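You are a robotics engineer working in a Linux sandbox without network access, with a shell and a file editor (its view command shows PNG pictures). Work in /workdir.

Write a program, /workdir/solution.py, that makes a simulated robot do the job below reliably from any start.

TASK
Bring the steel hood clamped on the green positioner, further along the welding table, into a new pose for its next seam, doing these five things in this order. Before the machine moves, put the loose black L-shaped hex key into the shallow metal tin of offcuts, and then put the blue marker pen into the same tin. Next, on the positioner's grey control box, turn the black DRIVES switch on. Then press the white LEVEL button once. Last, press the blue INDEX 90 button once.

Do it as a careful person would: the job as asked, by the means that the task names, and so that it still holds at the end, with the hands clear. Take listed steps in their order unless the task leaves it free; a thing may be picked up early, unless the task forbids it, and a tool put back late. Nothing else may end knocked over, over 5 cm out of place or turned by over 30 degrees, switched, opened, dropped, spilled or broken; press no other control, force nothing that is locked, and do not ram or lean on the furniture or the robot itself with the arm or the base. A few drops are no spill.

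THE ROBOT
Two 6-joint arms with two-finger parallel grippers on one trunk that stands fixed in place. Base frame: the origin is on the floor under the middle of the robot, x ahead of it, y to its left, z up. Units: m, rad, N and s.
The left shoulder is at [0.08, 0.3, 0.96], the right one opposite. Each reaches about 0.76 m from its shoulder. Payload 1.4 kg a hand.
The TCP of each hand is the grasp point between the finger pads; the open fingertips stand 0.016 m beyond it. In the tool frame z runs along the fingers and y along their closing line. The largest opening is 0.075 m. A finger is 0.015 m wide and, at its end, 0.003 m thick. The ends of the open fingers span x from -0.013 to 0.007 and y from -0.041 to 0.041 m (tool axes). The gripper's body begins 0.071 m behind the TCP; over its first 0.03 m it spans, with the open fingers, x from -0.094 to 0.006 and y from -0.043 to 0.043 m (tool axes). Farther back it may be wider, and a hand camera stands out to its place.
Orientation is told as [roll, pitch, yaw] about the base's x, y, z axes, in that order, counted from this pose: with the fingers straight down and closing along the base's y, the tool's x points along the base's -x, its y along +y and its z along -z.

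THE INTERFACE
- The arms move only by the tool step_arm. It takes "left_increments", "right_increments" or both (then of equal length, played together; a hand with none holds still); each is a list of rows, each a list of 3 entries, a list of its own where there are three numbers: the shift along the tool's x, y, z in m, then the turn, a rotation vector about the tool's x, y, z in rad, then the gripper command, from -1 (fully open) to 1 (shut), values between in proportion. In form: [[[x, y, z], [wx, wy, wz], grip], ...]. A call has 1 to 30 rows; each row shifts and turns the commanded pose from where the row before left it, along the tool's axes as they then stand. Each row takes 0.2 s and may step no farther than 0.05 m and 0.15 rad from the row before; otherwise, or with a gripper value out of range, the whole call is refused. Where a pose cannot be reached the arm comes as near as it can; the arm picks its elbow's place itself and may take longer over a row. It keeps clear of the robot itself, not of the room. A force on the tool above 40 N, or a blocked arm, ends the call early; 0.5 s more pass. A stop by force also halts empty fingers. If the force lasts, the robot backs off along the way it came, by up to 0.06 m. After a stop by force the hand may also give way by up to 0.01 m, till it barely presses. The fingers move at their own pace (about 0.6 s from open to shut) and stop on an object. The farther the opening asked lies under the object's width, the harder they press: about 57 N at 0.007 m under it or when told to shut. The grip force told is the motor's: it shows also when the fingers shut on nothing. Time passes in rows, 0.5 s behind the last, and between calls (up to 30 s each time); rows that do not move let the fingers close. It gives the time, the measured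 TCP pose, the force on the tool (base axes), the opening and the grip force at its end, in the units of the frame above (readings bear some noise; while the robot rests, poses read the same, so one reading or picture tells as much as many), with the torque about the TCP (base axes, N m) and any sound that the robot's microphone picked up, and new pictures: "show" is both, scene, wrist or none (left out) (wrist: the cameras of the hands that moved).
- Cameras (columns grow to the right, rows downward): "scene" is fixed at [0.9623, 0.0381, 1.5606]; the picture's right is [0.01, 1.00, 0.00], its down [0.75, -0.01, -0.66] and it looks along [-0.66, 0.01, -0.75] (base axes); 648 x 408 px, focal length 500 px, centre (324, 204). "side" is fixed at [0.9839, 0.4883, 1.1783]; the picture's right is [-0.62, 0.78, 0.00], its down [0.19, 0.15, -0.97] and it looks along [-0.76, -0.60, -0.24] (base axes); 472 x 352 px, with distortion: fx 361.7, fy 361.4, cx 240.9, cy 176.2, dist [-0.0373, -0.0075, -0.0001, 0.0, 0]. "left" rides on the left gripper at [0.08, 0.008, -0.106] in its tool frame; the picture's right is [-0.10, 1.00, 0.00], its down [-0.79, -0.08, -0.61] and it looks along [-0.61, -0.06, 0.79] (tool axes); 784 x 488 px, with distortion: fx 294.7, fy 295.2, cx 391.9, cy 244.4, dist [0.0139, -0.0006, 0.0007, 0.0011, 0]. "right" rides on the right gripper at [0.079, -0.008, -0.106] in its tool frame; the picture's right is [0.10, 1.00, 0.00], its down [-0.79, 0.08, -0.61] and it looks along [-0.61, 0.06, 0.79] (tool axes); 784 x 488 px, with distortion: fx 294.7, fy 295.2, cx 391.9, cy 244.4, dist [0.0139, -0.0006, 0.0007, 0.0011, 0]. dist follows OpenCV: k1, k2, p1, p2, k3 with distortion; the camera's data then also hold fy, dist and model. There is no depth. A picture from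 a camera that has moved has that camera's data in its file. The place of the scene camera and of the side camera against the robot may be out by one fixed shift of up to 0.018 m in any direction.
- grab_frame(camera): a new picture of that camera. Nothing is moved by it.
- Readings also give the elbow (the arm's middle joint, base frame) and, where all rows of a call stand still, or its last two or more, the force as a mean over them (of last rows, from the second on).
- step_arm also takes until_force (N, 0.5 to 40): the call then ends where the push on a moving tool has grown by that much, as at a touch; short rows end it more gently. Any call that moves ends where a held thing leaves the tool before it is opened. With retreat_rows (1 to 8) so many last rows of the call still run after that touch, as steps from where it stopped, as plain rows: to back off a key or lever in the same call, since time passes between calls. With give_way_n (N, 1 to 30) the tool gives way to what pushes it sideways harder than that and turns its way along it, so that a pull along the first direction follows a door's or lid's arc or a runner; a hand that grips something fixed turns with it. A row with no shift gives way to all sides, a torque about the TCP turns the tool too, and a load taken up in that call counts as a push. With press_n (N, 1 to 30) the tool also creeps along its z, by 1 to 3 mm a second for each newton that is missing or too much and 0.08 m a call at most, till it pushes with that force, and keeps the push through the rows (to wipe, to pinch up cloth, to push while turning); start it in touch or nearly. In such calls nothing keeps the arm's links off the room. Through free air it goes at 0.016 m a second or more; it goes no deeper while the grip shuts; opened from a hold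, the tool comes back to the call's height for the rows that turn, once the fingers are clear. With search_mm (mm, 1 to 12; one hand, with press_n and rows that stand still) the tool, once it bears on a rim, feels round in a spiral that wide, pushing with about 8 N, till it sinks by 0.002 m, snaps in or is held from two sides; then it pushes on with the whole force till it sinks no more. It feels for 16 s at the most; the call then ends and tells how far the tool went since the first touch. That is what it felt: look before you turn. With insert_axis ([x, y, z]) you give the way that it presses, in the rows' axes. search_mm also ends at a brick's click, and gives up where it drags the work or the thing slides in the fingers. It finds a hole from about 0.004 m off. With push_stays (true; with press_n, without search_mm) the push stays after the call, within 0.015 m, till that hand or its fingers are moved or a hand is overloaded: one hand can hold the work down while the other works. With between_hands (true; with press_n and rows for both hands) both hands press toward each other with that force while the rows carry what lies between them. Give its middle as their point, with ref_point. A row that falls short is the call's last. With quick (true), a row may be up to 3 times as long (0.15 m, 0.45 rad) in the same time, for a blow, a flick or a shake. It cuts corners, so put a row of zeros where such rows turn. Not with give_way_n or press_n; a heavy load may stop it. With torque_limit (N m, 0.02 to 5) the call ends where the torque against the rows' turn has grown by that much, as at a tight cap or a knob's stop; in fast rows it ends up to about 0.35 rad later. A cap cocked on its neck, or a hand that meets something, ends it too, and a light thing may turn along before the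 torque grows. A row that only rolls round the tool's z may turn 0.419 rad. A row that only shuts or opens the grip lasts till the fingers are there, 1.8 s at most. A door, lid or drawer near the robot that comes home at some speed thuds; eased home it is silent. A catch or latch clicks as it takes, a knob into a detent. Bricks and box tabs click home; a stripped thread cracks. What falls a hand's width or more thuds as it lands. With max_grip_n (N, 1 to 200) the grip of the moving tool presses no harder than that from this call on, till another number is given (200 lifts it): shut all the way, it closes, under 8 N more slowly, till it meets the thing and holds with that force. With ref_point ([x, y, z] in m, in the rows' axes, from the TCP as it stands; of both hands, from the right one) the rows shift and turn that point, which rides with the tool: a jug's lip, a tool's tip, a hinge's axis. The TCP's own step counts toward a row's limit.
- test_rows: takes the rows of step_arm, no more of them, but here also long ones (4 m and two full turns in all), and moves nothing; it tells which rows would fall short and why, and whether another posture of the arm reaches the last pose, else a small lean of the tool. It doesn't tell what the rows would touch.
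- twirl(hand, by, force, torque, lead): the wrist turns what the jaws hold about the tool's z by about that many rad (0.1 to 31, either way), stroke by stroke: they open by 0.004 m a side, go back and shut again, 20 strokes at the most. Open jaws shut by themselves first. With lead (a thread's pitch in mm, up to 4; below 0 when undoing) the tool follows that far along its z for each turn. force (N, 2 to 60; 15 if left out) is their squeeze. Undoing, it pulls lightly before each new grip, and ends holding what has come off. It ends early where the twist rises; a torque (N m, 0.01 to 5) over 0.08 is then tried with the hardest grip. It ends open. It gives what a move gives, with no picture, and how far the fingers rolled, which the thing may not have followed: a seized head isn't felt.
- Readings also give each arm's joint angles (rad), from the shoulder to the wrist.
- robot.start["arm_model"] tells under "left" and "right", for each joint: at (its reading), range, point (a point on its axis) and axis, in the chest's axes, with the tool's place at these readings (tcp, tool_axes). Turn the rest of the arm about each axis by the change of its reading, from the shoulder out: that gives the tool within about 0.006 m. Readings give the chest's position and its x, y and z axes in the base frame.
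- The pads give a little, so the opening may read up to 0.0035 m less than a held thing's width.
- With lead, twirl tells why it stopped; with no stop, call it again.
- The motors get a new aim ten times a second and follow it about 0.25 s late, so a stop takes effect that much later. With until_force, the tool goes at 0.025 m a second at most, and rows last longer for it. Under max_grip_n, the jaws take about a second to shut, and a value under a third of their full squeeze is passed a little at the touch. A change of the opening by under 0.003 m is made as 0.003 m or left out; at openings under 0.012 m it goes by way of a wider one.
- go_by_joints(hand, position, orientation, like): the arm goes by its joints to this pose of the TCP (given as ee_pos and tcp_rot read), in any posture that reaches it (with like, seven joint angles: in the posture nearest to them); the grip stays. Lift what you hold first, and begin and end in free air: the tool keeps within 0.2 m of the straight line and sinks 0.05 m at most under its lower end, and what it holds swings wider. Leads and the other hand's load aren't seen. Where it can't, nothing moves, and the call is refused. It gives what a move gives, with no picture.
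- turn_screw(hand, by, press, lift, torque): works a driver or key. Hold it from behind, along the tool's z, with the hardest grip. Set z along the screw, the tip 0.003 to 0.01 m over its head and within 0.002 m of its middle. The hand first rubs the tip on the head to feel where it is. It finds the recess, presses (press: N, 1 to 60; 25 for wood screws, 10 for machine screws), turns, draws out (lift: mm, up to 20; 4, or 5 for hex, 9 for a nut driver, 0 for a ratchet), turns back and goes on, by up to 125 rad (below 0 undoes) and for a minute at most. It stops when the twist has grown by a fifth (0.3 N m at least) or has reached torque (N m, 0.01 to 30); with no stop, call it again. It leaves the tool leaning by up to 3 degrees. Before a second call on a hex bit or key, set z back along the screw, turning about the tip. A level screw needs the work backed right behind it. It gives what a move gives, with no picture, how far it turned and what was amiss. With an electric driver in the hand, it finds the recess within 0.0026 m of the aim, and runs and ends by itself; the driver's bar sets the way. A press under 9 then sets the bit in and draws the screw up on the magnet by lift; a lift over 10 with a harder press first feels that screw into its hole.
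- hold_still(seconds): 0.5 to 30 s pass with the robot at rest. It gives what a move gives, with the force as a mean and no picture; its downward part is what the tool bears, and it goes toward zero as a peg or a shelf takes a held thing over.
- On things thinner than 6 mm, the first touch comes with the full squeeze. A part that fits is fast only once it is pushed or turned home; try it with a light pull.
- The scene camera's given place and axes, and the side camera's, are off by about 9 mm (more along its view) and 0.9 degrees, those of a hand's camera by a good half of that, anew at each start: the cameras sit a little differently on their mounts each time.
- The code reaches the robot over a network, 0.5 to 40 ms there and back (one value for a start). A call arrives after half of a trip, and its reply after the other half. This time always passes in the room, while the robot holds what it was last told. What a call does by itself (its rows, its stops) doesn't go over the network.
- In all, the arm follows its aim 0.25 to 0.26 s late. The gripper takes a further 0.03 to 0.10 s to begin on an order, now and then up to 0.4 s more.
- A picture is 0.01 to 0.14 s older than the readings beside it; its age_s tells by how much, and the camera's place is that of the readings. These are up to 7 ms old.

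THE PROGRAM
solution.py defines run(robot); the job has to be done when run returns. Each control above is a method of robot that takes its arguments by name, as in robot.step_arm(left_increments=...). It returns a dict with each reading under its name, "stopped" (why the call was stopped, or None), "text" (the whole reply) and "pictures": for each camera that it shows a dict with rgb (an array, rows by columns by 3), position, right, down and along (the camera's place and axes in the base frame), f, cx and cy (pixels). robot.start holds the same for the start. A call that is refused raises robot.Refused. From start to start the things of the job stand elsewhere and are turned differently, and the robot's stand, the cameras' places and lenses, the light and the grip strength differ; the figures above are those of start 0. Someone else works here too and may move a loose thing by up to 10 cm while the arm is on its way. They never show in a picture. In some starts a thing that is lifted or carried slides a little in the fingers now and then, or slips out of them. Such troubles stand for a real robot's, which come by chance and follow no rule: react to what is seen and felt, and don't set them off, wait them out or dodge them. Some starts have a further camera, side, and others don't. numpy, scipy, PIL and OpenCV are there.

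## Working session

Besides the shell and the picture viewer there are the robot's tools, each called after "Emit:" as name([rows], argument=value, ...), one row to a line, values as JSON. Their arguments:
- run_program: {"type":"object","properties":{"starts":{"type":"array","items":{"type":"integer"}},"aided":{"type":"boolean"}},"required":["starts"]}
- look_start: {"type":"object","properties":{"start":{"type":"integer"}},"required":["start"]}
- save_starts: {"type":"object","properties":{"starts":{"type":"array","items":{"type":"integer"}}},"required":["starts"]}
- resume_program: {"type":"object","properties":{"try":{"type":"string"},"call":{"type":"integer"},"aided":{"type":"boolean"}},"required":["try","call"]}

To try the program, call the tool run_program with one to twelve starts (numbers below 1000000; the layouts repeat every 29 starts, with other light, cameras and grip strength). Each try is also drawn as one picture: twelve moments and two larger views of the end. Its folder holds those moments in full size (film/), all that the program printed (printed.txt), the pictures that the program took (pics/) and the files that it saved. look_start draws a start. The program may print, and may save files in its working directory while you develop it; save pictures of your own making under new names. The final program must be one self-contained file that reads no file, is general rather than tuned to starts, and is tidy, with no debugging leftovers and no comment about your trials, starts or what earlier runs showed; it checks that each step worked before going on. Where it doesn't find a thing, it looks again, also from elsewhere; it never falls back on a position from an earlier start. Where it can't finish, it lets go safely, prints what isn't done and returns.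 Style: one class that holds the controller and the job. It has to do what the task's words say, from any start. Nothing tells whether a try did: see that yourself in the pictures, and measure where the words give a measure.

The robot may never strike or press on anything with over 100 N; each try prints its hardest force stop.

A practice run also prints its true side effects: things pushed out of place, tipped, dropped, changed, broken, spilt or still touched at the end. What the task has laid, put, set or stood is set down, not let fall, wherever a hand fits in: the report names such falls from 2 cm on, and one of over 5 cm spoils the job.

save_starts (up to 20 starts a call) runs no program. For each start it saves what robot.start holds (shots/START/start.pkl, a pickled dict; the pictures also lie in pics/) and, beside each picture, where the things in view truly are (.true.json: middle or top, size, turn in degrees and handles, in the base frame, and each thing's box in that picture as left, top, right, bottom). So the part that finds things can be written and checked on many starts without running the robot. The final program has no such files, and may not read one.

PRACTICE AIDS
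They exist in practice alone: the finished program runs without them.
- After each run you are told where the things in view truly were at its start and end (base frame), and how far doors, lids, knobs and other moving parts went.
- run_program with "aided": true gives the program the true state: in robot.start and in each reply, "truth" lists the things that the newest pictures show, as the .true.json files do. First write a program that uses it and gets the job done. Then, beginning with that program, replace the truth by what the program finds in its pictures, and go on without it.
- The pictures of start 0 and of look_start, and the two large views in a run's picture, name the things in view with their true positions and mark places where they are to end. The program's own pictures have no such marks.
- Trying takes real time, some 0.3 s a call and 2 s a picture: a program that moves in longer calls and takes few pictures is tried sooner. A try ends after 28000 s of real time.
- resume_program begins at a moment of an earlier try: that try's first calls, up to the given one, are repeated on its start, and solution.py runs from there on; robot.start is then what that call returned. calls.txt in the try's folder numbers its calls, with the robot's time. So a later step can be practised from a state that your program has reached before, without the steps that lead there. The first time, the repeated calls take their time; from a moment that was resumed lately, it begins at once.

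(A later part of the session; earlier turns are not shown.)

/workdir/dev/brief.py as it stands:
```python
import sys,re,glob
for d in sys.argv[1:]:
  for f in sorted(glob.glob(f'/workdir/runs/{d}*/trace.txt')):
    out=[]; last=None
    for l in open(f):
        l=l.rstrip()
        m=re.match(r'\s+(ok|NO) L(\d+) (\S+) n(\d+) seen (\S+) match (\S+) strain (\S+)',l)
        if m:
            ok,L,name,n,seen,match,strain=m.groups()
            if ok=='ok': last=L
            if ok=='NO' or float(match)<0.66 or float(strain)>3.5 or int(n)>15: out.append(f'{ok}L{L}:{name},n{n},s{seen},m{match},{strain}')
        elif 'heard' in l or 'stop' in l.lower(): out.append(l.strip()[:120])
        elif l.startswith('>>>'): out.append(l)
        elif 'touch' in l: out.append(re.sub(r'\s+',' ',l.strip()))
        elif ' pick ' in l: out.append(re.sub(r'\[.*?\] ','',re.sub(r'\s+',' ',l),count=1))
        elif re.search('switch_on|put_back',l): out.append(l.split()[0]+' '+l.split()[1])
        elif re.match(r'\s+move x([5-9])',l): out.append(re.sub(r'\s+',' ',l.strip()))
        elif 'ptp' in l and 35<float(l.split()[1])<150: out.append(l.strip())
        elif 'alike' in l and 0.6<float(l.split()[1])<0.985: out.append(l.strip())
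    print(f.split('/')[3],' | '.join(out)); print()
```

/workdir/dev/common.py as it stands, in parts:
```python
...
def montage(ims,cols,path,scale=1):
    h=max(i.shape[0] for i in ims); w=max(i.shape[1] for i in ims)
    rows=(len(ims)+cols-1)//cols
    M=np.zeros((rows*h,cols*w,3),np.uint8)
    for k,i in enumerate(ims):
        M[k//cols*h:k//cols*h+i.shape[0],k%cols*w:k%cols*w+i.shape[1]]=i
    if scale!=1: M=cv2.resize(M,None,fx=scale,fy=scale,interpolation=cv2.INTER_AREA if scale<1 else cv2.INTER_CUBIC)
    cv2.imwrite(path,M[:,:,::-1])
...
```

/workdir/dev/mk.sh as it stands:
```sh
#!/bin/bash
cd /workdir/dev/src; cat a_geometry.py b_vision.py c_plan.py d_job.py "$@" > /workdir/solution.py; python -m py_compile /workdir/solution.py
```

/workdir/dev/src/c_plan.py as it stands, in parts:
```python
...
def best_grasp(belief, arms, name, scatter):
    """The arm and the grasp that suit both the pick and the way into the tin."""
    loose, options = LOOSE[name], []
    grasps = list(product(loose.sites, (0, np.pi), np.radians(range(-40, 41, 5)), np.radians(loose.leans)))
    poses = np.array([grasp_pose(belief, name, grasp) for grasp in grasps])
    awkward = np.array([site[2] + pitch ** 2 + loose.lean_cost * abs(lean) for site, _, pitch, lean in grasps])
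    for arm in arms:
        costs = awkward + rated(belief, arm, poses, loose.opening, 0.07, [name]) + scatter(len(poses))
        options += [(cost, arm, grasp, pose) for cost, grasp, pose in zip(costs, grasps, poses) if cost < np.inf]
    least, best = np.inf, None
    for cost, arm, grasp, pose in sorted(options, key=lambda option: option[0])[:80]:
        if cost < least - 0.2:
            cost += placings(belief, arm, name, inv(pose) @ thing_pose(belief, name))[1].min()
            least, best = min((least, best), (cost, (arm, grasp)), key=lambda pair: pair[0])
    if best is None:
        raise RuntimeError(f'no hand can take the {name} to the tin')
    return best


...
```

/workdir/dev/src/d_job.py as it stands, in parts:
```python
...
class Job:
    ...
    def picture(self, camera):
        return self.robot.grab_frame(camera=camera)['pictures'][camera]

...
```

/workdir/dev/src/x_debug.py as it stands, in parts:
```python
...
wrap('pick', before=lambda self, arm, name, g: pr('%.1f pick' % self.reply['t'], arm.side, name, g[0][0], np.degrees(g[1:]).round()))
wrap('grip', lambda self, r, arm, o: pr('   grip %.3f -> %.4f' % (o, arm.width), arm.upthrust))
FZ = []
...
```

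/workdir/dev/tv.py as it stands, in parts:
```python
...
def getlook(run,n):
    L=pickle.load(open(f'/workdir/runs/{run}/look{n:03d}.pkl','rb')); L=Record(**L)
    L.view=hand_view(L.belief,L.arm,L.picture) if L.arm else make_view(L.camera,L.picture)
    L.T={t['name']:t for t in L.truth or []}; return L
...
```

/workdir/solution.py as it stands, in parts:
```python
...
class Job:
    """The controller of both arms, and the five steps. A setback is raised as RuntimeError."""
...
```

Emit:
run_program(starts=[30,33,40,47,49,52], aided=true)

```text
start 30: the program ran to its end; ended at 247 s after 142 calls; force stops 0; side effects: marker pen was let fall 4 cm into its place; picture: runs/022_start30/film.png
truly, at the start (base frame, m): hex key middle [0.47, -0.211, 0.802], turned 138.0 degrees; offcut tin middle [0.326, 0.066, 0.822], turned -118.0 degrees; marker pen middle [0.472, 0.18, 0.809], turned -72.0 degrees; drives switch middle [0.676, -0.036, 0.875], turned to 0.0 degrees (shut 0.0, open 90.0); LEVEL button middle [0.596, -0.027, 0.871], slid to -0.0 (shut 0.0, open 0.004); INDEX 90 button middle [0.596, -0.12, 0.871], slid to -0.0 (shut 0.0, open 0.004); TURN button middle [0.596, -0.257, 0.871], slid to -0.0 (shut 0.0, open 0.004); pliers middle [0.602, 0.333, 0.808], turned 12.0 degrees; TILT - button middle [0.596, -0.213, 0.871], slid to -0.0 (shut 0.0, open 0.004); steel offcut middle [0.318, 0.1, 0.807], turned -125.0 degrees; steel offcut middle [0.356, 0.083, 0.807], turned -128.0 degrees; TILT + button middle [0.596, -0.166, 0.871], slid to -0.0 (shut 0.0, open 0.004); steel offcut middle [0.296, 0.049, 0.807], turned -138.0 degrees; red emergency stop button middle [0.687, -0.242, 0.893], slid to 0.0 (shut 0.0, open 0.008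); WELD POS button middle [0.596, -0.073, 0.871], slid to -0.0 (shut 0.0, open 0.004); wire brush middle [0.7, 0.45, 0.82], turned 3.0 degrees
truly, at the end (base frame, m): hex key middle [0.327, 0.074, 0.811], turned -106.0 degrees; offcut tin middle [0.325, 0.066, 0.822], turned -119.0 degrees; marker pen middle [0.32, 0.062, 0.822], turned -87.0 degrees; drives switch middle [0.676, -0.036, 0.875], turned to 0.0 degrees (shut 0.0, open 90.0); LEVEL button middle [0.596, -0.027, 0.871], slid to -0.0 (shut 0.0, open 0.004); INDEX 90 button middle [0.596, -0.12, 0.871], slid to -0.0 (shut 0.0, open 0.004); steel offcut middle [0.317, 0.1, 0.807], turned -126.0 degrees; pliers middle [0.602, 0.333, 0.808], turned 12.0 degrees; steel offcut middle [0.356, 0.083, 0.807], turned -128.0 degrees; TURN button middle [0.596, -0.257, 0.871], slid to -0.0 (shut 0.0, open 0.004); steel offcut middle [0.295, 0.05, 0.807], turned -138.0 degrees; TILT - button middle [0.596, -0.213, 0.871], slid to -0.0 (shut 0.0, open 0.004); steel offcut middle [0.334, 0.033, 0.807], turned -95.0 degrees
truly, parts that move: drives switch turns from 0 (shut) to 90 (open) degrees: 0 at the start, 0 to 0 on the way, 0 at the end; LEVEL button slides from 0 (shut) to 4 (open) mm: -0 at the start, -0 to -0 on the way, -0 at the end; INDEX 90 button slides from 0 (shut) to 4 (open) mm: -0 at the start, -0 to -0 on the way, -0 at the end; TURN button slides from 0 (shut) to 4 (open) mm: -0 at the start, -0 to -0 on the way, -0 at the end; TILT - button slides from 0 (shut) to 4 (open) mm: -0 at the start, -0 to -0 on the way, -0 at the end; TILT + button slides from 0 (shut) to 4 (open) mm: -0 at the start, -0 to -0 on the way, -0 at the end; red emergency stop button slides from 0 (shut) to 8 (open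) mm: 0 at the start, 0 to 0 on the way, 0 at the end; WELD POS button slides from 0 (shut) to 4 (open) mm: -0 at the start, -0 to -0 on the way, -0 at the end
Setback: the right arm stopped early (stopped in row 5 (right hand): the held thing left the tool; the commanded pose is now the measured one).
Setback: test drop.
Setback: the key is not in the fingers.
Setback: the right arm stopped early (stopped in row 14 (right hand): the held thing left the tool; the commanded pose is now the measured one).
Setback: the key is not in the fingers.
Setback: test drop.
Setback: the marker is not in the fingers.
All five steps are done.

start 33: the program ran to its end; ended at 171 s after 80 calls; force stops 0; side effects: hex key was dropped, not set down; paint marker was dropped, not set down; hex key was let fall 6 cm into its place; marker pen was let fall 6 cm into its place; picture: runs/022_start33/film.png
truly, at the start (base frame, m): hex key middle [0.33, -0.271, 0.802], turned 144.0 degrees; offcut tin middle [0.469, -0.042, 0.822], turned 79.0 degrees; marker pen middle [0.328, 0.089, 0.809], turned -30.0 degrees; drives switch middle [0.676, -0.086, 0.875], turned to 0.0 degrees (shut 0.0, open 90.0); LEVEL button middle [0.596, -0.077, 0.871], slid to -0.0 (shut 0.0, open 0.004); INDEX 90 button middle [0.596, -0.17, 0.871], slid to -0.0 (shut 0.0, open 0.004); TURN button middle [0.596, -0.307, 0.871], slid to -0.0 (shut 0.0, open 0.004); TILT - button middle [0.596, -0.262, 0.871], slid to -0.0 (shut 0.0, open 0.004); pliers middle [0.602, 0.283, 0.808], turned 12.0 degrees; TILT + button middle [0.596, -0.216, 0.871], slid to -0.0 (shut 0.0, open 0.004); steel offcut middle [0.445, -0.067, 0.807], turned 69.0 degrees; steel offcut middle [0.487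, -0.072, 0.807], turned 72.0 degrees; WELD POS button middle [0.596, -0.123, 0.871], slid to -0.0 (shut 0.0, open 0.004); red emergency stop button middle [0.687, -0.292, 0.893], slid to 0.0 (shut 0.0, open 0.008); steel offcut middle [0.451, -0.012, 0.807], turned 103.0 degrees; steel offcut middle [0.493, -0.017, 0.807], turned 59.0 degrees
truly, at the end (base frame, m): hex key middle [0.471, -0.062, 0.811], turned -95.0 degrees; offcut tin middle [0.469, -0.042, 0.822], turned 79.0 degrees; marker pen middle [0.476, -0.049, 0.821], turned 50.0 degrees; drives switch middle [0.676, -0.086, 0.875], turned to 0.0 degrees (shut 0.0, open 90.0); LEVEL button middle [0.596, -0.077, 0.871], slid to -0.0 (shut 0.0, open 0.004); INDEX 90 button middle [0.596, -0.17, 0.871], slid to -0.0 (shut 0.0, open 0.004); TURN button middle [0.596, -0.307, 0.871], slid to -0.0 (shut 0.0, open 0.004); TILT - button middle [0.596, -0.262, 0.871], slid to -0.0 (shut 0.0, open 0.004); pliers middle [0.602, 0.283, 0.808], turned 12.0 degrees; TILT + button middle [0.596, -0.216, 0.871], slid to -0.0 (shut 0.0, open 0.004)
truly, parts that move: drives switch turns from 0 (shut) to 90 (open) degrees: 0 at the start, 0 to 0 on the way, 0 at the end; LEVEL button slides from 0 (shut) to 4 (open) mm: -0 at the start, -0 to -0 on the way, -0 at the end; INDEX 90 button slides from 0 (shut) to 4 (open) mm: -0 at the start, -0 to -0 on the way, -0 at the end; TURN button slides from 0 (shut) to 4 (open) mm: -0 at the start, -0 to -0 on the way, -0 at the end; TILT - button slides from 0 (shut) to 4 (open) mm: -0 at the start, -0 to -0 on the way, -0 at the end; TILT + button slides from 0 (shut) to 4 (open) mm: -0 at the start, -0 to -0 on the way, -0 at the end; WELD POS button slides from 0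 (shut) to 4 (open) mm: -0 at the start, -0 to -0 on the way, -0 at the end; red emergency stop button slides from 0 (shut) to 8 (open) mm: 0 at the start, 0 to 0 on the way, 0 at the end
Setback: test drop.
Setback: the key is not in the fingers.
Setback: test drop.
Setback: the marker is not in the fingers.
All five steps are done.

start 40: the program ran to its end; ended at 190 s after 110 calls; force stops 0; side effects: none; picture: runs/022_start40/film.png
truly, at the start (base frame, m): hex key middle [0.317, -0.229, 0.802], turned 108.0 degrees; offcut tin middle [0.389, 0.017, 0.822], turned -131.0 degrees; marker pen middle [0.405, 0.242, 0.809], turned 4.0 degrees; drives switch middle [0.676, -0.086, 0.875], turned to 0.0 degrees (shut 0.0, open 90.0); LEVEL button middle [0.596, -0.077, 0.871], slid to -0.0 (shut 0.0, open 0.004); INDEX 90 button middle [0.596, -0.17, 0.871], slid to -0.0 (shut 0.0, open 0.004); TURN button middle [0.596, -0.307, 0.871], slid to -0.0 (shut 0.0, open 0.004); TILT - button middle [0.596, -0.262, 0.871], slid to -0.0 (shut 0.0, open 0.004); pliers middle [0.602, 0.283, 0.808], turned 12.0 degrees; TILT + button middle [0.596, -0.216, 0.871], slid to -0.0 (shut 0.0, open 0.004); steel offcut middle [0.388, 0.052, 0.807], turned -138.0 degrees; WELD POS button middle [0.596, -0.123, 0.871], slid to -0.0 (shut 0.0, open 0.004); steel offcut middle [0.422, 0.027, 0.807], turned -141.0 degrees; red emergency stop button middle [0.687, -0.292, 0.893], slid to 0.0 (shut 0.0, open 0.008); steel offcut middle [0.39, -0.018, 0.807], turned -107.0 degrees; steel offcut middle [0.356, 0.007, 0.807], turned -151.0 degrees
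truly, at the end (base frame, m): hex key middle [0.388, 0.016, 0.812], turned -146.0 degrees; offcut tin middle [0.389, 0.017, 0.822], turned -131.0 degrees; marker pen middle [0.391, 0.022, 0.823], turned 17.0 degrees; drives switch middle [0.676, -0.086, 0.875], turned to 0.0 degrees (shut 0.0, open 90.0); LEVEL button middle [0.596, -0.077, 0.871], slid to -0.0 (shut 0.0, open 0.004); INDEX 90 button middle [0.596, -0.17, 0.871], slid to -0.0 (shut 0.0, open 0.004); TURN button middle [0.596, -0.307, 0.871], slid to -0.0 (shut 0.0, open 0.004); pliers middle [0.602, 0.283, 0.808], turned 12.0 degrees; TILT - button middle [0.596, -0.262, 0.871], slid to -0.0 (shut 0.0, open 0.004); copper gas nozzle middle [0.618, 0.607, 0.817], turned -135.0 degrees; TILT + button middle [0.596, -0.216, 0.871], slid to -0.0 (shut 0.0, open 0.004); steel offcut middle [0.388, 0.052, 0.807], turned -138.0 degrees
truly, parts that move: drives switch turns from 0 (shut) to 90 (open) degrees: 0 at the start, 0 to 0 on the way, 0 at the end; LEVEL button slides from 0 (shut) to 4 (open) mm: -0 at the start, -0 to -0 on the way, -0 at the end; INDEX 90 button slides from 0 (shut) to 4 (open) mm: -0 at the start, -0 to -0 on the way, -0 at the end; TURN button slides from 0 (shut) to 4 (open) mm: -0 at the start, -0 to -0 on the way, -0 at the end; TILT - button slides from 0 (shut) to 4 (open) mm: -0 at the start, -0 to -0 on the way, -0 at the end; TILT + button slides from 0 (shut) to 4 (open) mm: -0 at the start, -0 to -0 on the way, -0 at the end; WELD POS button slides from 0 (shut) to 4 (open) mm: -0 at the start, -0 to -0 on the way, -0 at the end; red emergency stop button slides from 0 (shut) to 8 (open) mm: 0 at the start, 0 to 0 on the way, 0 at the end
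Setback: the right arm stopped early (stopped in row 6 (right hand): the held thing left the tool; the commanded pose is now the measured one).
Setback: test drop.
Setback: the key is not in the fingers.
Setback: test drop.
Setback: the marker is not in the fingers.
All five steps are done.

start 47: the program ran to its end; ended at 151 s after 75 calls; force stops 0; side effects: hex key was dropped, not set down; hex key was let fall 7 cm into its place; marker pen was let fall 4 cm into its place; picture: runs/022_start47/film.png
truly, at the start (base frame, m): hex key middle [0.439, 0.049, 0.802], turned -75.0 degrees; offcut tin middle [0.292, 0.114, 0.822], turned 116.0 degrees; marker pen middle [0.494, 0.138, 0.809], turned 13.0 degrees; drives switch middle [0.676, 0.014, 0.875], turned to 0.0 degrees (shut 0.0, open 90.0); LEVEL button middle [0.596, 0.023, 0.871], slid to -0.0 (shut 0.0, open 0.004); INDEX 90 button middle [0.596, -0.07, 0.871], slid to -0.0 (shut 0.0, open 0.004); steel offcut middle [0.296, 0.148, 0.807], turned 97.0 degrees; TURN button middle [0.596, -0.207, 0.871], slid to -0.0 (shut 0.0, open 0.004); pliers middle [0.602, 0.383, 0.808], turned 12.0 degrees; steel offcut middle [0.324, 0.101, 0.807], turned 109.0 degrees; steel offcut middle [0.26, 0.127, 0.807], turned 140.0 degrees; TILT - button middle [0.596, -0.163, 0.871], slid to -0.0 (shut 0.0, open 0.004); steel offcut middle [0.288, 0.08, 0.807], turned 107.0 degrees; TILT + button middle [0.596, -0.116, 0.871], slid to -0.0 (shut 0.0, open 0.004); red emergency stop button middle [0.687, -0.192, 0.893], slid to 0.0 (shut 0.0, open 0.008); WELD POS button middle [0.596, -0.023, 0.871], slid to -0.0 (shut 0.0, open 0.004)
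truly, at the end (base frame, m): hex key middle [0.29, 0.098, 0.81], turned -76.0 degrees; offcut tin middle [0.292, 0.114, 0.822], turned 116.0 degrees; marker pen middle [0.289, 0.106, 0.82], turned -33.0 degrees; drives switch middle [0.676, 0.014, 0.875], turned to 0.0 degrees (shut 0.0, open 90.0); LEVEL button middle [0.596, 0.023, 0.871], slid to -0.0 (shut 0.0, open 0.004); INDEX 90 button middle [0.596, -0.07, 0.871], slid to -0.0 (shut 0.0, open 0.004); steel offcut middle [0.296, 0.148, 0.807], turned 97.0 degrees; steel offcut middle [0.26, 0.127, 0.807], turned 140.0 degrees; pliers middle [0.602, 0.383, 0.808], turned 12.0 degrees; steel offcut middle [0.324, 0.101, 0.807], turned 109.0 degrees; steel offcut middle [0.288, 0.08, 0.807], turned 107.0 degrees; TURN button middle [0.596, -0.207, 0.871], slid to -0.0 (shut 0.0, open 0.004); TILT - button middle [0.596, -0.163, 0.871], slid to -0.0 (shut 0.0, open 0.004)
truly, parts that move: drives switch turns from 0 (shut) to 90 (open) degrees: 0 at the start, 0 to 0 on the way, 0 at the end; LEVEL button slides from 0 (shut) to 4 (open) mm: -0 at the start, -0 to -0 on the way, -0 at the end; INDEX 90 button slides from 0 (shut) to 4 (open) mm: -0 at the start, -0 to -0 on the way, -0 at the end; TURN button slides from 0 (shut) to 4 (open) mm: -0 at the start, -0 to -0 on the way, -0 at the end; TILT - button slides from 0 (shut) to 4 (open) mm: -0 at the start, -0 to -0 on the way, -0 at the end; TILT + button slides from 0 (shut) to 4 (open) mm: -0 at the start, -0 to -0 on the way, -0 at the end; red emergency stop button slides from 0 (shut) to 8 (open) mm: 0 at the start, 0 to 0 on the way, 0 at the end; WELD POS button slides from 0 (shut) to 4 (open) mm: -0 at the start, -0 to -0 on the way, -0 at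 the end
Setback: test drop.
Setback: the key is not in the fingers.
Setback: test drop.
Setback: the marker is not in the fingers.
All five steps are done.

start 49: the program ran to its end; ended at 177 s after 97 calls; force stops 0; side effects: hex key was dropped, not set down; hex key was let fall 10 cm into its place; picture: runs/022_start49/film.png
truly, at the start (base frame, m): hex key middle [0.554, -0.169, 0.802], turned -154.0 degrees; offcut tin middle [0.452, -0.002, 0.822], turned 177.0 degrees; marker pen middle [0.458, 0.211, 0.809], turned -37.0 degrees; drives switch middle [0.726, -0.086, 0.875], turned to 0.0 degrees (shut 0.0, open 90.0); LEVEL button middle [0.646, -0.077, 0.871], slid to -0.0 (shut 0.0, open 0.004); INDEX 90 button middle [0.646, -0.17, 0.871], slid to -0.0 (shut 0.0, open 0.004); TURN button middle [0.646, -0.307, 0.871], slid to -0.0 (shut 0.0, open 0.004); TILT - button middle [0.646, -0.262, 0.871], slid to -0.0 (shut 0.0, open 0.004); pliers middle [0.652, 0.283, 0.808], turned 12.0 degrees; TILT + button middle [0.646, -0.216, 0.871], slid to -0.0 (shut 0.0, open 0.004); steel offcut middle [0.425, -0.024, 0.807], turned -159.0 degrees; steel offcut middle [0.424, 0.018, 0.807], turned 158.0 degrees; steel offcut middle [0.48, -0.022, 0.807], turned 168.0 degrees; steel offcut middle [0.479, 0.02, 0.807], turned 170.0 degrees; WELD POS button middle [0.646, -0.123, 0.871], slid to -0.0 (shut 0.0, open 0.004); red emergency stop button middle [0.737, -0.292, 0.893], slid to 0.0 (shut 0.0, open 0.008)
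truly, at the end (base frame, m): hex key middle [0.436, 0.028, 0.81], turned -150.0 degrees; offcut tin middle [0.452, -0.002, 0.822], turned 177.0 degrees; marker pen middle [0.456, -0.006, 0.821], turned -32.0 degrees; drives switch middle [0.726, -0.086, 0.875], turned to 0.0 degrees (shut 0.0, open 90.0); LEVEL button middle [0.646, -0.077, 0.871], slid to -0.0 (shut 0.0, open 0.004); INDEX 90 button middle [0.646, -0.17, 0.871], slid to -0.0 (shut 0.0, open 0.004); TURN button middle [0.646, -0.307, 0.871], slid to -0.0 (shut 0.0, open 0.004); TILT - button middle [0.646, -0.262, 0.871], slid to -0.0 (shut 0.0, open 0.004); pliers middle [0.652, 0.283, 0.808], turned 12.0 degrees
truly, parts that move: drives switch turns from 0 (shut) to 90 (open) degrees: 0 at the start, 0 to 0 on the way, 0 at the end; LEVEL button slides from 0 (shut) to 4 (open) mm: -0 at the start, -0 to -0 on the way, -0 at the end; INDEX 90 button slides from 0 (shut) to 4 (open) mm: -0 at the start, -0 to -0 on the way, -0 at the end; TURN button slides from 0 (shut) to 4 (open) mm: -0 at the start, -0 to -0 on the way, -0 at the end; TILT - button slides from 0 (shut) to 4 (open) mm: -0 at the start, -0 to -0 on the way, -0 at the end; TILT + button slides from 0 (shut) to 4 (open) mm: -0 at the start, -0 to -0 on the way, -0 at the end; WELD POS button slides from 0 (shut) to 4 (open) mm: -0 at the start, -0 to -0 on the way, -0 at the end; red emergency stop button slides from 0 (shut) to 8 (open) mm: 0 at the start, 0 to 0 on the way, 0 at the end
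Setback: test drop.
Setback: the key is not in the fingers.
Setback: the marker is not where it was.
Setback: test drop.
Setback: the marker is not in the fingers.
All five steps are done.

start 52: the program ran to its end; ended at 234 s after 133 calls; force stops 1, the hardest at 40 N; side effects: none; picture: runs/022_start52/film.png
truly, at the start (base frame, m): hex key middle [0.315, -0.19, 0.802], turned 14.0 degrees; offcut tin middle [0.491, 0.017, 0.824], turned -179.0 degrees; marker pen middle [0.467, 0.139, 0.809], turned 146.0 degrees; drives switch middle [0.626, -0.086, 0.875], turned to 0.0 degrees (shut 0.0, open 90.0); LEVEL button middle [0.546, -0.077, 0.871], slid to -0.0 (shut 0.0, open 0.004); INDEX 90 button middle [0.546, -0.17, 0.871], slid to -0.0 (shut 0.0, open 0.004); TURN button middle [0.546, -0.307, 0.871], slid to -0.0 (shut 0.0, open 0.004); TILT - button middle [0.546, -0.262, 0.871], slid to -0.0 (shut 0.0, open 0.004); pliers middle [0.552, 0.283, 0.808], turned 12.0 degrees; TILT + button middle [0.546, -0.216, 0.871], slid to -0.0 (shut 0.0, open 0.004); WELD POS button middle [0.546, -0.123, 0.871], slid to -0.0 (shut 0.0, open 0.004); red emergency stop button middle [0.637, -0.292, 0.893], slid to 0.0 (shut 0.0, open 0.008); steel offcut middle [0.461, 0.034, 0.808], turned 162.0 degrees; steel offcut middle [0.516, 0.04, 0.808], turned 174.0 degrees; wire brush middle [0.65, 0.4, 0.82], turned 3.0 degrees; steel offcut middle [0.466, -0.008, 0.809], turned -155.0 degrees
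truly, at the end (base frame, m): hex key middle [0.494, 0.023, 0.81], turned -12.0 degrees; offcut tin middle [0.491, 0.017, 0.824], turned -179.0 degrees; marker pen middle [0.495, 0.024, 0.823], turned 151.0 degrees; drives switch middle [0.626, -0.086, 0.875], turned to 0.0 degrees (shut 0.0, open 90.0); LEVEL button middle [0.546, -0.077, 0.871], slid to -0.0 (shut 0.0, open 0.004); INDEX 90 button middle [0.546, -0.17, 0.871], slid to -0.0 (shut 0.0, open 0.004); TURN button middle [0.546, -0.307, 0.871], slid to -0.0 (shut 0.0, open 0.004); TILT - button middle [0.546, -0.262, 0.871], slid to -0.0 (shut 0.0, open 0.004); pliers middle [0.552, 0.283, 0.808], turned 12.0 degrees; TILT + button middle [0.546, -0.216, 0.871], slid to -0.0 (shut 0.0, open 0.004); red emergency stop button middle [0.637, -0.292, 0.893], slid to 0.0 (shut 0.0, open 0.008); WELD POS button middle [0.546, -0.123, 0.871], slid to -0.0 (shut 0.0, open 0.004); wire brush middle [0.65, 0.4, 0.82], turned 3.0 degrees
truly, parts that move: drives switch turns from 0 (shut) to 90 (open) degrees: 0 at the start, 0 to 0 on the way, 0 at the end; LEVEL button slides from 0 (shut) to 4 (open) mm: -0 at the start, -0 to -0 on the way, -0 at the end; INDEX 90 button slides from 0 (shut) to 4 (open) mm: -0 at the start, -0 to -0 on the way, -0 at the end; TURN button slides from 0 (shut) to 4 (open) mm: -0 at the start, -0 to -0 on the way, -0 at the end; TILT - button slides from 0 (shut) to 4 (open) mm: -0 at the start, -0 to -0 on the way, -0 at the end; TILT + button slides from 0 (shut) to 4 (open) mm: -0 at the start, -0 to -0 on the way, -0 at the end; WELD POS button slides from 0 (shut) to 4 (open) mm: -0 at the start, -0 to -0 on the way, -0 at the end; red emergency stop button slides from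 0 (shut) to 8 (open) mm: 0 at the start, 0 to 0 on the way, 0 at the end
Setback: the right arm stopped early (stopped in row 2 (right hand): the force on the tool passed its limit at 40 N (the readings are from after the stop); the commanded pose is now the measured one).
Setback: test drop.
Setback: the key is not in the fingers.
Setback: the marker is not where it was.
Setback: test drop.
Setback: the marker is not in the fingers.
All five steps are done.
```

```bash
cd /workdir; python dev/brief.py 022 | sed 's/| touch[^|]*//g'
```

```text
022_start30 NOL9:key,n5,s1.00,m0.24,0.2 | NOL10:key,n5,s1.00,m0.17,0.5 | NOL12:key,n5,s1.00,m0.23,0.4 | 83.7 pick right key [180. 30. 0.] | okL15:key,n15,s1.00,m0.65,0.5 | t 98.6 ['stopped in row 5 (right hand): the held thing left the tool; the commanded pose is now the measured one'] | >>> Setback: the right arm stopped early (stopped in row 5 (right hand): the held thing left the tool; the commanded pos | >>> drop at [ 0.487 -0.194  0.901] | >>> Setback: test drop. | >>> Setback: the key is not in the fingers. | 106.7 pick right key [180. 25. 0.] | t 124.0 ['stopped in row 14 (right hand): the held thing left the tool; the commanded pose is now the measured one'] | >>> Setback: the right arm stopped early (stopped in row 14 (right hand): the held thing left the tool; the commanded po | >>> Setback: the key is not in the fingers. | NOL20:key,n15,s1.00,m0.18,0.9 | NOL20:key,n1,s0.75,m0.19,1.1 | 143.4 pick left key [ 0. 15. 0.] | 189.3 pick left marker [ 0. 10. 0.] | >>> drop at [0.36  0.082 0.91 ] | >>> Setback: test drop. | >>> Setback: the marker is not in the fingers. | NOL33:marker,n15,s1.00,m0.20,0.4 | NOL33:marker,n1,s1.00,m0.17,0.2 | 214.1 pick left marker [ 0. 20. 20.] | >>> All five steps are done.

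022_start33 58.4 pick right key [180. 20. 0.] | >>> drop at [ 0.451 -0.067  0.912] | >>> Setback: test drop. | >>> Setback: the key is not in the fingers. | NOL13:key,n15,s1.00,m0.50,1.2 | NOL13:key,n11,s1.00,m0.38,1.5 | 132.0 pick right marker [ 0. 15. 10.] | >>> drop at [ 0.475 -0.038  0.892] | >>> Setback: test drop. | >>> Setback: the marker is not in the fingers. | okL23:marker,n15,s1.00,m0.50,1.1 | >>> All five steps are done.

022_start40 56.8 pick right key [180. 30. 0.] | t 73.4 ['stopped in row 6 (right hand): the held thing left the tool; the commanded pose is now the measured one'] | >>> Setback: the right arm stopped early (stopped in row 6 (right hand): the held thing left the tool; the commanded pos | >>> drop at [ 0.332 -0.211  0.893] | >>> Setback: test drop. | >>> Setback: the key is not in the fingers. | NOL13:key,n15,s1.00,m0.31,1.8 | NOL13:key,n1,s1.00,m0.06,1.4 | 81.9 pick right key [180. 15. 0.] | 127.2 pick left marker [ 0. 10. 0.] | >>> drop at [0.392 0.259 0.878] | >>> Setback: test drop. | >>> Setback: the marker is not in the fingers. | 145.9 pick left marker [ 0. 10. 0.] | >>> All five steps are done.

022_start47 okL4:panel,n50,s0.71,m0.70,0.9 | 64.7 pick right key [180. 20. 0.] | move x5 [-0.3 -0.5 -0.9] elbow 0.86 | >>> drop at [0.34  0.077 0.902] | >>> Setback: test drop. | >>> Setback: the key is not in the fingers. | NOL13:key,n15,s1.00,m0.25,0.9 | NOL13:key,n1,s1.00,m0.22,2.1 | 120.0 pick left marker [ 0. 10. 0.] | >>> drop at [0.289 0.11  0.892] | >>> Setback: test drop. | >>> Setback: the marker is not in the fingers. | NOL20:marker,n15,s1.00,m0.40,0.4 | NOL20:marker,n1,s1.00,m0.39,0.4 | >>> All five steps are done.

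022_start49 okL9:key,n5,s1.00,m0.63,1.4 | 57.9 pick right key [180. 30. 0.] | >>> drop at [0.441 0.016 0.927] | t 80.0 ['heard: thud'] | >>> Setback: test drop. | >>> Setback: the key is not in the fingers. | NOL13:key,n15,s1.00,m0.40,0.4 | NOL13:key,n1,s1.00,m0.36,1.6 | 100.0 pick left marker [ 0. 15. 0.] | NOL17:marker,n15,s1.00,m0.00,0.0 | NOL17:marker,n5,s0.71,m0.34,0.6 | >>> Setback: the marker is not where it was. | NOL18:marker,n15,s1.00,m0.00,0.0 | NOL18:marker,n1,s1.00,m0.00,0.0 | 113.1 pick left marker [ 0. 20. 0.] | >>> drop at [0.458 0.155 0.868] | >>> Setback: test drop. | >>> Setback: the marker is not in the fingers. | 130.9 pick left marker [ 0. 15. -10.] | >>> All five steps are done.

022_start52 okL6:tin,n50,s0.95,m0.79,0.4 | okL6:panel,n1,s0.95,m0.87,4.0 | okL9:key,n5,s1.00,m0.63,0.5 | 62.2 pick right key [ 0. 25. 0.] | t 76.4 ['stopped in row 2 (right hand): the force on the tool passed its limit at 40 N (the readings are from after the  | >>> Setback: the right arm stopped early (stopped in row 2 (right hand): the force on the tool passed its limit at 40 N  | okL12:key,n15,s1.00,m0.65,0.2 | 82.3 pick right key [ 0. 25. 0.] | okL14:key,n15,s0.80,m0.62,0.4 | >>> drop at [ 0.303 -0.209  0.86 ] | >>> Setback: test drop. | >>> Setback: the key is not in the fingers. | 104.4 pick right key [ 0. 25. 0.] | 150.3 pick left marker [180. 20. 0.] | NOL25:marker,n15,s0.94,m0.00,0.0 | NOL25:marker,n5,s0.65,m0.21,0.2 | >>> Setback: the marker is not where it was. | NOL26:marker,n15,s1.00,m0.00,0.0 | NOL26:marker,n1,s1.00,m0.00,0.0 | 163.9 pick left marker [180. 30. 0.] | move x6 [-0.1 0.1 -1. ] elbow 1.05 | >>> drop at [0.565 0.123 0.856] | >>> Setback: test drop. | >>> Setback: the marker is not in the fingers. | 189.0 pick left marker [180. 25. 0.] | >>> All five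 steps are done.
```

```bash
cd /workdir; sed -n '/pick right key/,/pick left key/p' runs/022_start30/trace.txt | cut -c1-170 | grep -v "^>>>" | head -44; echo; sed -n '/pick right key/,/drop at/p' runs/022_start40/trace.txt | cut -c1-170 | head -12; echo; sed -n '/pick right key/,/Setback/p' runs/022_start52/trace.txt | cut -c1-170 | head -12; echo;  sed -n '/214.1 pick/,$p' runs/022_start30/trace.txt | cut -c1-170 | head -24
```

```text
83.7 pick right key [0.005, -0.0155, 0] [180.  30.   0.]
   grip 0.028 -> 0.0284 -0.2
   ok L14 key n15 seen 1.00 match 0.78 strain 1.1 [ 485.1 -206.4  802.4] [ -0.   0. 139.] ([0.47, -0.211, 0.802], 138.0) 0.3s
   move x1 [0.4 0.2 1.7] elbow 1.39
   ok L15 key n15 seen 1.00 match 0.65 strain 0.5 [ 485.2 -206.6  802.4] [ -0.   0. 139.] ([0.47, -0.211, 0.802], 138.0) 0.3s
   move x1 [0.4 0.1 0.5] elbow 1.41
   touch [ 1.4 -1.4] 14.5/2N 1.2/6N 1.1/4N 0.7/8N 0.6/9N
   grip 0.000 -> 0.0046 8.2
   t 98.6 ['stopped in row 5 (right hand): the held thing left the tool; the commanded pose is now the measured one']
103.0 put_away ['key']
   grip 0.028 -> 0.0279 -1.5
104.2 put_away ['key']
104.2 find ['key']
   ok L16 key n9 seen 1.00 match 0.81 strain 0.5 [ 480.4 -211.   802.5] [  0.  -0. 140.] ([0.465, -0.215, 0.802], 140.0) 0.2s
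   ok L16 panel n1 seen 0.61 match 0.90 strain 1.2 [689.4 -28.8 862.1] [-0.  0.  1.] ([0.676, -0.036, 0.875], None) 0.0s
106.7 pick right key [0.005, -0.0155, 0] [180.  25.   0.]
   grip 0.028 -> 0.0279 1.0
   ok L17 key n1 seen 1.00 match 0.89 strain 0.5 [ 479.3 -210.8  802.4] [  0.   0. 140.] ([0.465, -0.215, 0.802], 140.0) 0.0s
   move x2 [0.6 0.  0.3] elbow 1.37
   ok L18 key n15 seen 1.00 match 0.69 strain 0.4 [ 479.  -210.8  802.3] [  0.   0. 141.] ([0.465, -0.215, 0.802], 140.0) 0.4s
   move x1 [0.6 0.3 1.6] elbow 1.39
   touch [ 0.7 -1.2] 15.6/1N 1.1/5N 1.0/6N 0.7/9N 0.7/10N
   grip 0.000 -> 0.0046 8.3
   ok L19 key(held) n15 seen 0.61 match 0.66 strain 0.7 [  1.2 -15.4  19.1] [-179.   28.    0.] ([0.464, -0.216, 0.874], 140.0) 0.1s
120.5 place ['right']
   t 124.0 ['stopped in row 14 (right hand): the held thing left the tool; the commanded pose is now the measured one']
124.9 put_away ['key']
   grip 0.028 -> 0.0279 -0.7
126.0 put_away ['key']
126.0 find ['key']
   NO L20 key n15 seen 1.00 match 0.18 strain 0.9 [397.2 -10.9 802.5] [   0.    0. -138.] ([0.39, 0.014, 0.802], -136.0) 0.2s
   ok L20 key n1 seen 0.83 match 0.80 strain 0.7 [399.8  18.1 802.6] [-180.    0. -135.] ([0.39, 0.014, 0.802], -136.0) 0.4s
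   NO L20 key n1 seen 0.75 match 0.19 strain 1.1 [397.2 -10.9 802.5] [   0.    0. -138.] ([0.39, 0.014, 0.802], -136.0) 0.0s
   ok L20 panel n1 seen 0.35 match 0.87 strain 1.9 [690.  -28.7 862. ] [-0.  0.  1.] ([0.676, -0.036, 0.875], None) 0.0s
   ok L20 tin n1 seen 0.37 match 1.00 strain 0.6 [336.2  69.2 844.7] [ 0. -0. 62.] ([0.326, 0.066, 0.822], -119.0) 0.0s
129.5 find ['key', 'left']
   ok L21 key n15 seen 0.85 match 0.70 strain 1.0 [400.2  17.3 802.7] [-180.    0. -135.] ([0.39, 0.014, 0.802], -136.0) 0.3s
   ok L21 panel n1 seen 0.52 match 0.92 strain 1.1 [688.  -27.2 861.9] [-0.  0.  1.] ([0.676, -0.036, 0.875], None) 0.0s
   ok L21 tin n1 seen 0.91 match 0.99 strain 0.6 [334.   70.3 844.7] [-0. -0. 62.] ([0.326, 0.066, 0.822], -119.0) 0.0s
143.4 pick left key [-0.022, -0.0155, 0] [ 0. 15.  0.]

56.8 pick right key [0.005, -0.0155, 0] [180.  30.   0.]
   grip 0.028 -> 0.0285 0.6
   ok L11 key n1 seen 1.00 match 0.90 strain 0.7 [ 322.6 -221.4  802.5] [ -0.   0. 109.] ([0.317, -0.229, 0.802], 108.0) 0.0s
   move x2 [-0.8 -1.4 -0.2] elbow 1.89
   ok L12 key n1 seen 1.00 match 0.87 strain 0.9 [ 322.7 -222.   802.4] [ -0.   0. 109.] ([0.317, -0.229, 0.802], 108.0) 0.0s
   move x1 [0.4 1.  0.7] elbow 1.91
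   touch [ 1.  -0.1] 14.7/3N 0.8/5N 0.7/9N 0.6/10N 0.3/12N
   grip 0.000 -> 0.0048 13.0
   t 73.4 ['stopped in row 6 (right hand): the held thing left the tool; the commanded pose is now the measured one']
>>> Setback: the right arm stopped early (stopped in row 6 (right hand): the held thing left the tool; the commanded pose is now the measured one).
>>> drop at [ 0.332 -0.211  0.893]
81.9 pick right key [0.005, -0.0155, 0] [180.  15.   0.]

62.2 pick right key [-0.022, -0.0155, 0] [ 0. 25.  0.]
   grip 0.028 -> 0.0277 0.5
   ok L10 key n15 seen 1.00 match 0.77 strain 0.5 [ 322.6 -189.4  802.4] [-0. -0. 14.] ([0.315, -0.19, 0.802], 14.0) 0.3s
   move x3 [ 1.  -0.3  0.1] elbow 2.29
   ok L11 key n15 seen 0.82 match 0.72 strain 0.6 [ 322.3 -190.5  802.4] [-0. -0. 14.] ([0.315, -0.19, 0.802], 14.0) 0.3s
   move x2 [-0.1 -0.8 -1. ] elbow 2.32
   t 76.4 ['stopped in row 2 (right hand): the force on the tool passed its limit at 40 N (the readings are from after the stop); the commanded pose is now the me']
>>> Setback: the right arm stopped early (stopped in row 2 (right hand): the force on the tool passed its limit at 40 N (the readings are from after the stop); the comman
82.3 pick right key [-0.022, -0.0155, 0] [ 0. 25.  0.]
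   grip 0.028 -> 0.0277 -3.0
   ok L13 key n15 seen 1.00 match 0.77 strain 0.5 [ 322.  -188.7  802.4] [-0. -0. 15.] ([0.315, -0.19, 0.802], 14.0) 0.3s
   move x1 [ 0.7 -0.2 -0.2] elbow 2.29

214.1 pick left marker [0, 0, 0] [ 0. 20. 20.]
   grip 0.040 -> 0.0400 -0.8
   ok L34 marker n15 seen 0.88 match 0.71 strain 1.1 [360.7  84.8 854.8] [ -0.  -0. -84.] ([0.351, 0.076, 0.854], -85.0) 0.4s
   move x1 [0.8 1.4 1.5] elbow 1.86
   ok L35 marker n15 seen 1.00 match 0.72 strain 0.8 [360.2  84.8 854.9] [ -0.   0. -84.] ([0.351, 0.076, 0.854], -85.0) 0.4s
   move x1 [-0.3  0.4 -0.6] elbow 1.90
   touch [-0.6  0.8] 13.4/1N -2.9/1N
   grip 0.000 -> 0.0156 1.0
   ok L36 marker(held) n15 seen 0.61 match 0.74 strain 1.2 [ 0.6 -0.6  7.8] [ 166.  -21. -179.] ([0.346, 0.081, 0.925], -78.0) 0.2s
226.1 place ['left']
   ok L37 marker(held) n15 seen 0.63 match 0.77 strain 0.3 [ 0.6 -0.6  8.1] [ 163.  -21. -179.] ([0.322, 0.068, 0.9], -87.0) 0.2s
   ok L37 tin n1 seen 0.80 match 0.94 strain 1.0 [334.6  70.9 844.3] [-0. -0. 62.] ([0.325, 0.066, 0.822], -119.0) 0.0s
   move x1 [0.  1.4 0.4] elbow 1.51
   ok L38 marker(held) n15 seen 0.62 match 0.79 strain 0.2 [ 0.8 -0.7  7.7] [ 161.  -21. -179.] ([0.325, 0.063, 0.874], -87.0) 0.2s
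   ok L38 tin n1 seen 0.80 match 0.92 strain 0.3 [334.5  71.  844.3] [-0. -0. 62.] ([0.325, 0.066, 0.822], -119.0) 0.0s
   move x1 [-0.3  0.5 -1. ] elbow 1.52
   move x1 [ 0.7 -1.2 -0.7] elbow 1.60
233.2 release ['left']
   grip 0.028 -> 0.0275 2.6
236.8 put_away ['marker']
236.8 find ['marker']
   ok L39 marker n1 seen 1.00 match 0.86 strain 0.7 [331.   69.6 826.2] [-28.  -5. -87.] ([0.32, 0.062, 0.822], -87.0) 0.0s
   ok L39 tin n1 seen 1.00 match 0.93 strain 1.1 [335.   71.5 844.3] [-0. -0. 62.] ([0.325, 0.066, 0.822], -119.0) 0.0s
>>> All five steps are done.
```

```bash
cd /workdir; grep touch runs/022_start52/trace.txt; ls runs/022_start40; sed -n 28,42p runs/022_start40/calls.txt | cut -c1-250; cd dev; cat > t17.py <<'E'
from tv import *
ims=[]
for run,n,name in [('022_start30',19,'key'),('019_start11',12,'key'),('020_start16',12,'key'),('021_start28',13,'key')]:
    L=getlook(run,n)
    ims.append(cv2.resize(L.picture['rgb'][140:300,320:480],None,fx=4,fy=4,interpolation=cv2.INTER_CUBIC))
    ims[-1]=(255*(ims[-1]/255.)**.55).astype(np.uint8)
montage(ims,2,'z.png',.9)
E
python t17.py
```

```text
   touch [-0.8 -0.3] 14.3/2N 0.3/9N 0.2/13N
   touch [-0.5 -0.1] 14.9/2N 0.4/10N 0.3/11N
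   touch [2.  0.2] 20.2/1N 13.1/1N 12.4/1N 11.2/0N 12.1/-0N 13.0/-2N 1.2/2N -0.6/3N
   touch [ 0.4 -0. ] 14.8/0N -0.9/1N
calls.txt
film
film.png
look001.pkl
look002.pkl
look003.pkl
look004.pkl
look005.pkl
look006.pkl
look007.pkl
look008.pkl
look009.pkl
look010.pkl
look011.pkl
look012.pkl
look013.pkl
look014.pkl
look015.pkl
look016.pkl
look017.pkl
look018.pkl
look019.pkl
look020.pkl
look021.pkl
look022.pkl
look023.pkl
look024.pkl
look025.pkl
look026.pkl
look027.pkl
look028.pkl
look029.pkl
look030.pkl
pics
printed.txt
solution.py
trace.txt
28 66.1 s grab_frame
29 67.0 s step_arm
30 68.2 s step_arm
31 68.9 s step_arm
32 69.8 s step_arm
33 70.7 s step_arm
34 71.8 s step_arm
35 73.4 s step_arm
36 74.3 s step_arm
37 75.4 s step_arm
38 76.5 s step_arm
39 77.4 s step_arm
40 79.0 s step_arm
41 81.9 s step_arm
42 81.9 s grab_frame
```

View /workdir/dev/z.png

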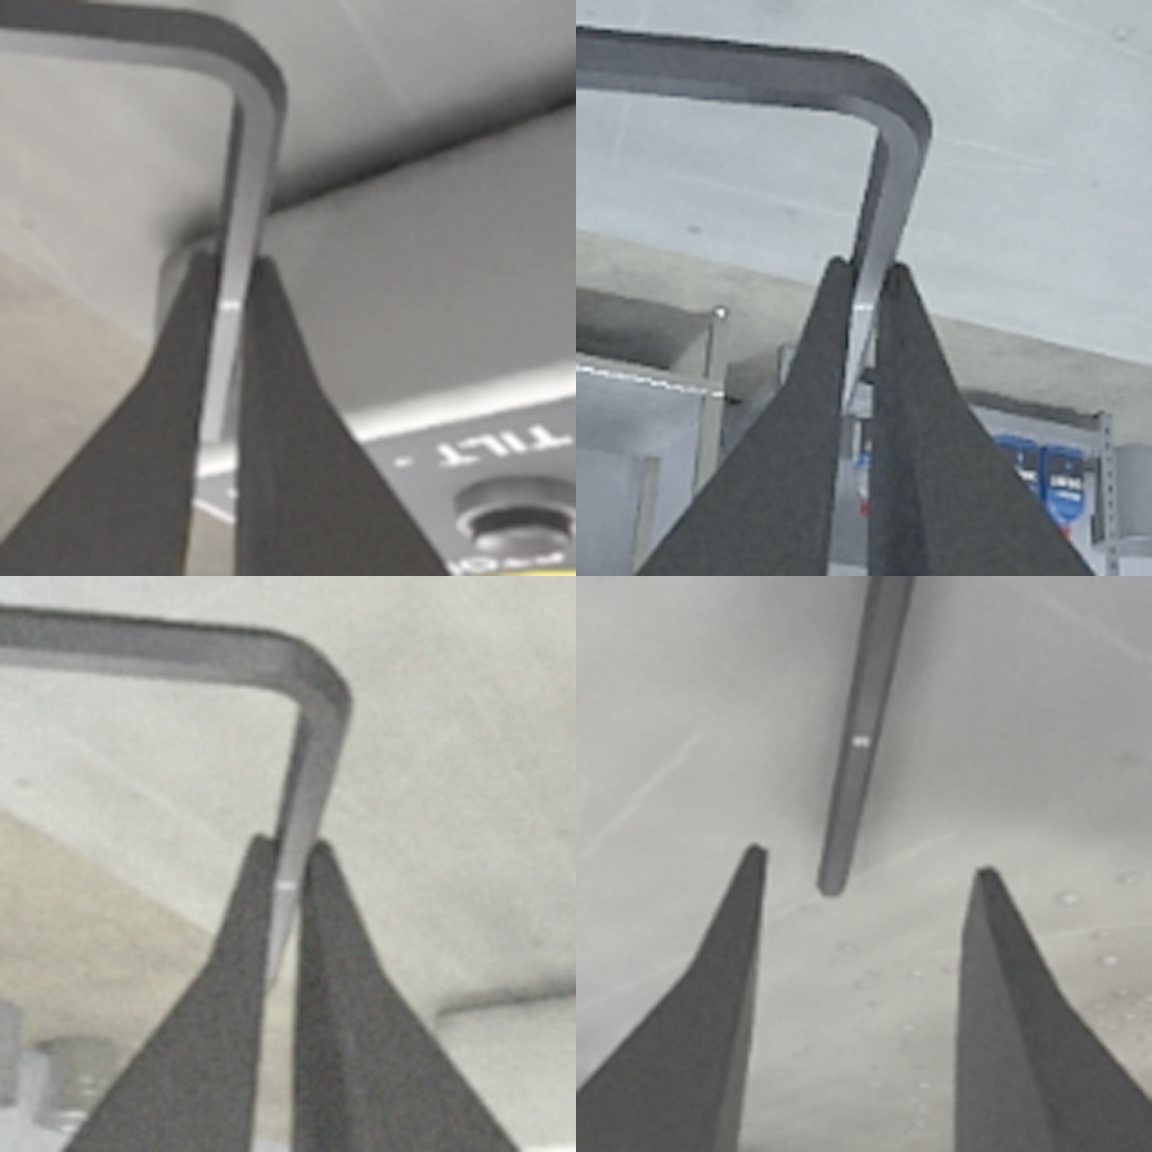

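```bash
cd /workdir/dev; cat > src/e_cut.py <<'E'

Job.switch_on = Job.press = lambda *a: True
E
sed -i 's/site\[2\] + pitch \*\* 2 + loose.lean_cost/site[2] + 6 * pitch ** 2 + loose.lean_cost/' src/c_plan.py
sed -i "s/o, arm.width), arm.upthrust)/o, arm.width), arm.upthrust, self.reply[arm.side + '_grasp_force'])/" src/x_debug.py
./mk.sh x_debug.py e_cut.py; sed -i 's/site\[2\] + 6 \* pitch \*\* 2/site[2] + pitch ** 2/' src/c_plan.py; grep -n "pitch \*\* 2" src/c_plan.py ../solution.py
```

```text
src/c_plan.py:120:    awkward = np.array([site[2] + pitch ** 2 + loose.lean_cost * abs(lean) for site, _, pitch, lean in grasps])
../solution.py:587:    awkward = np.array([site[2] + 6 * pitch ** 2 + loose.lean_cost * abs(lean) for site, _, pitch, lean in grasps])
```

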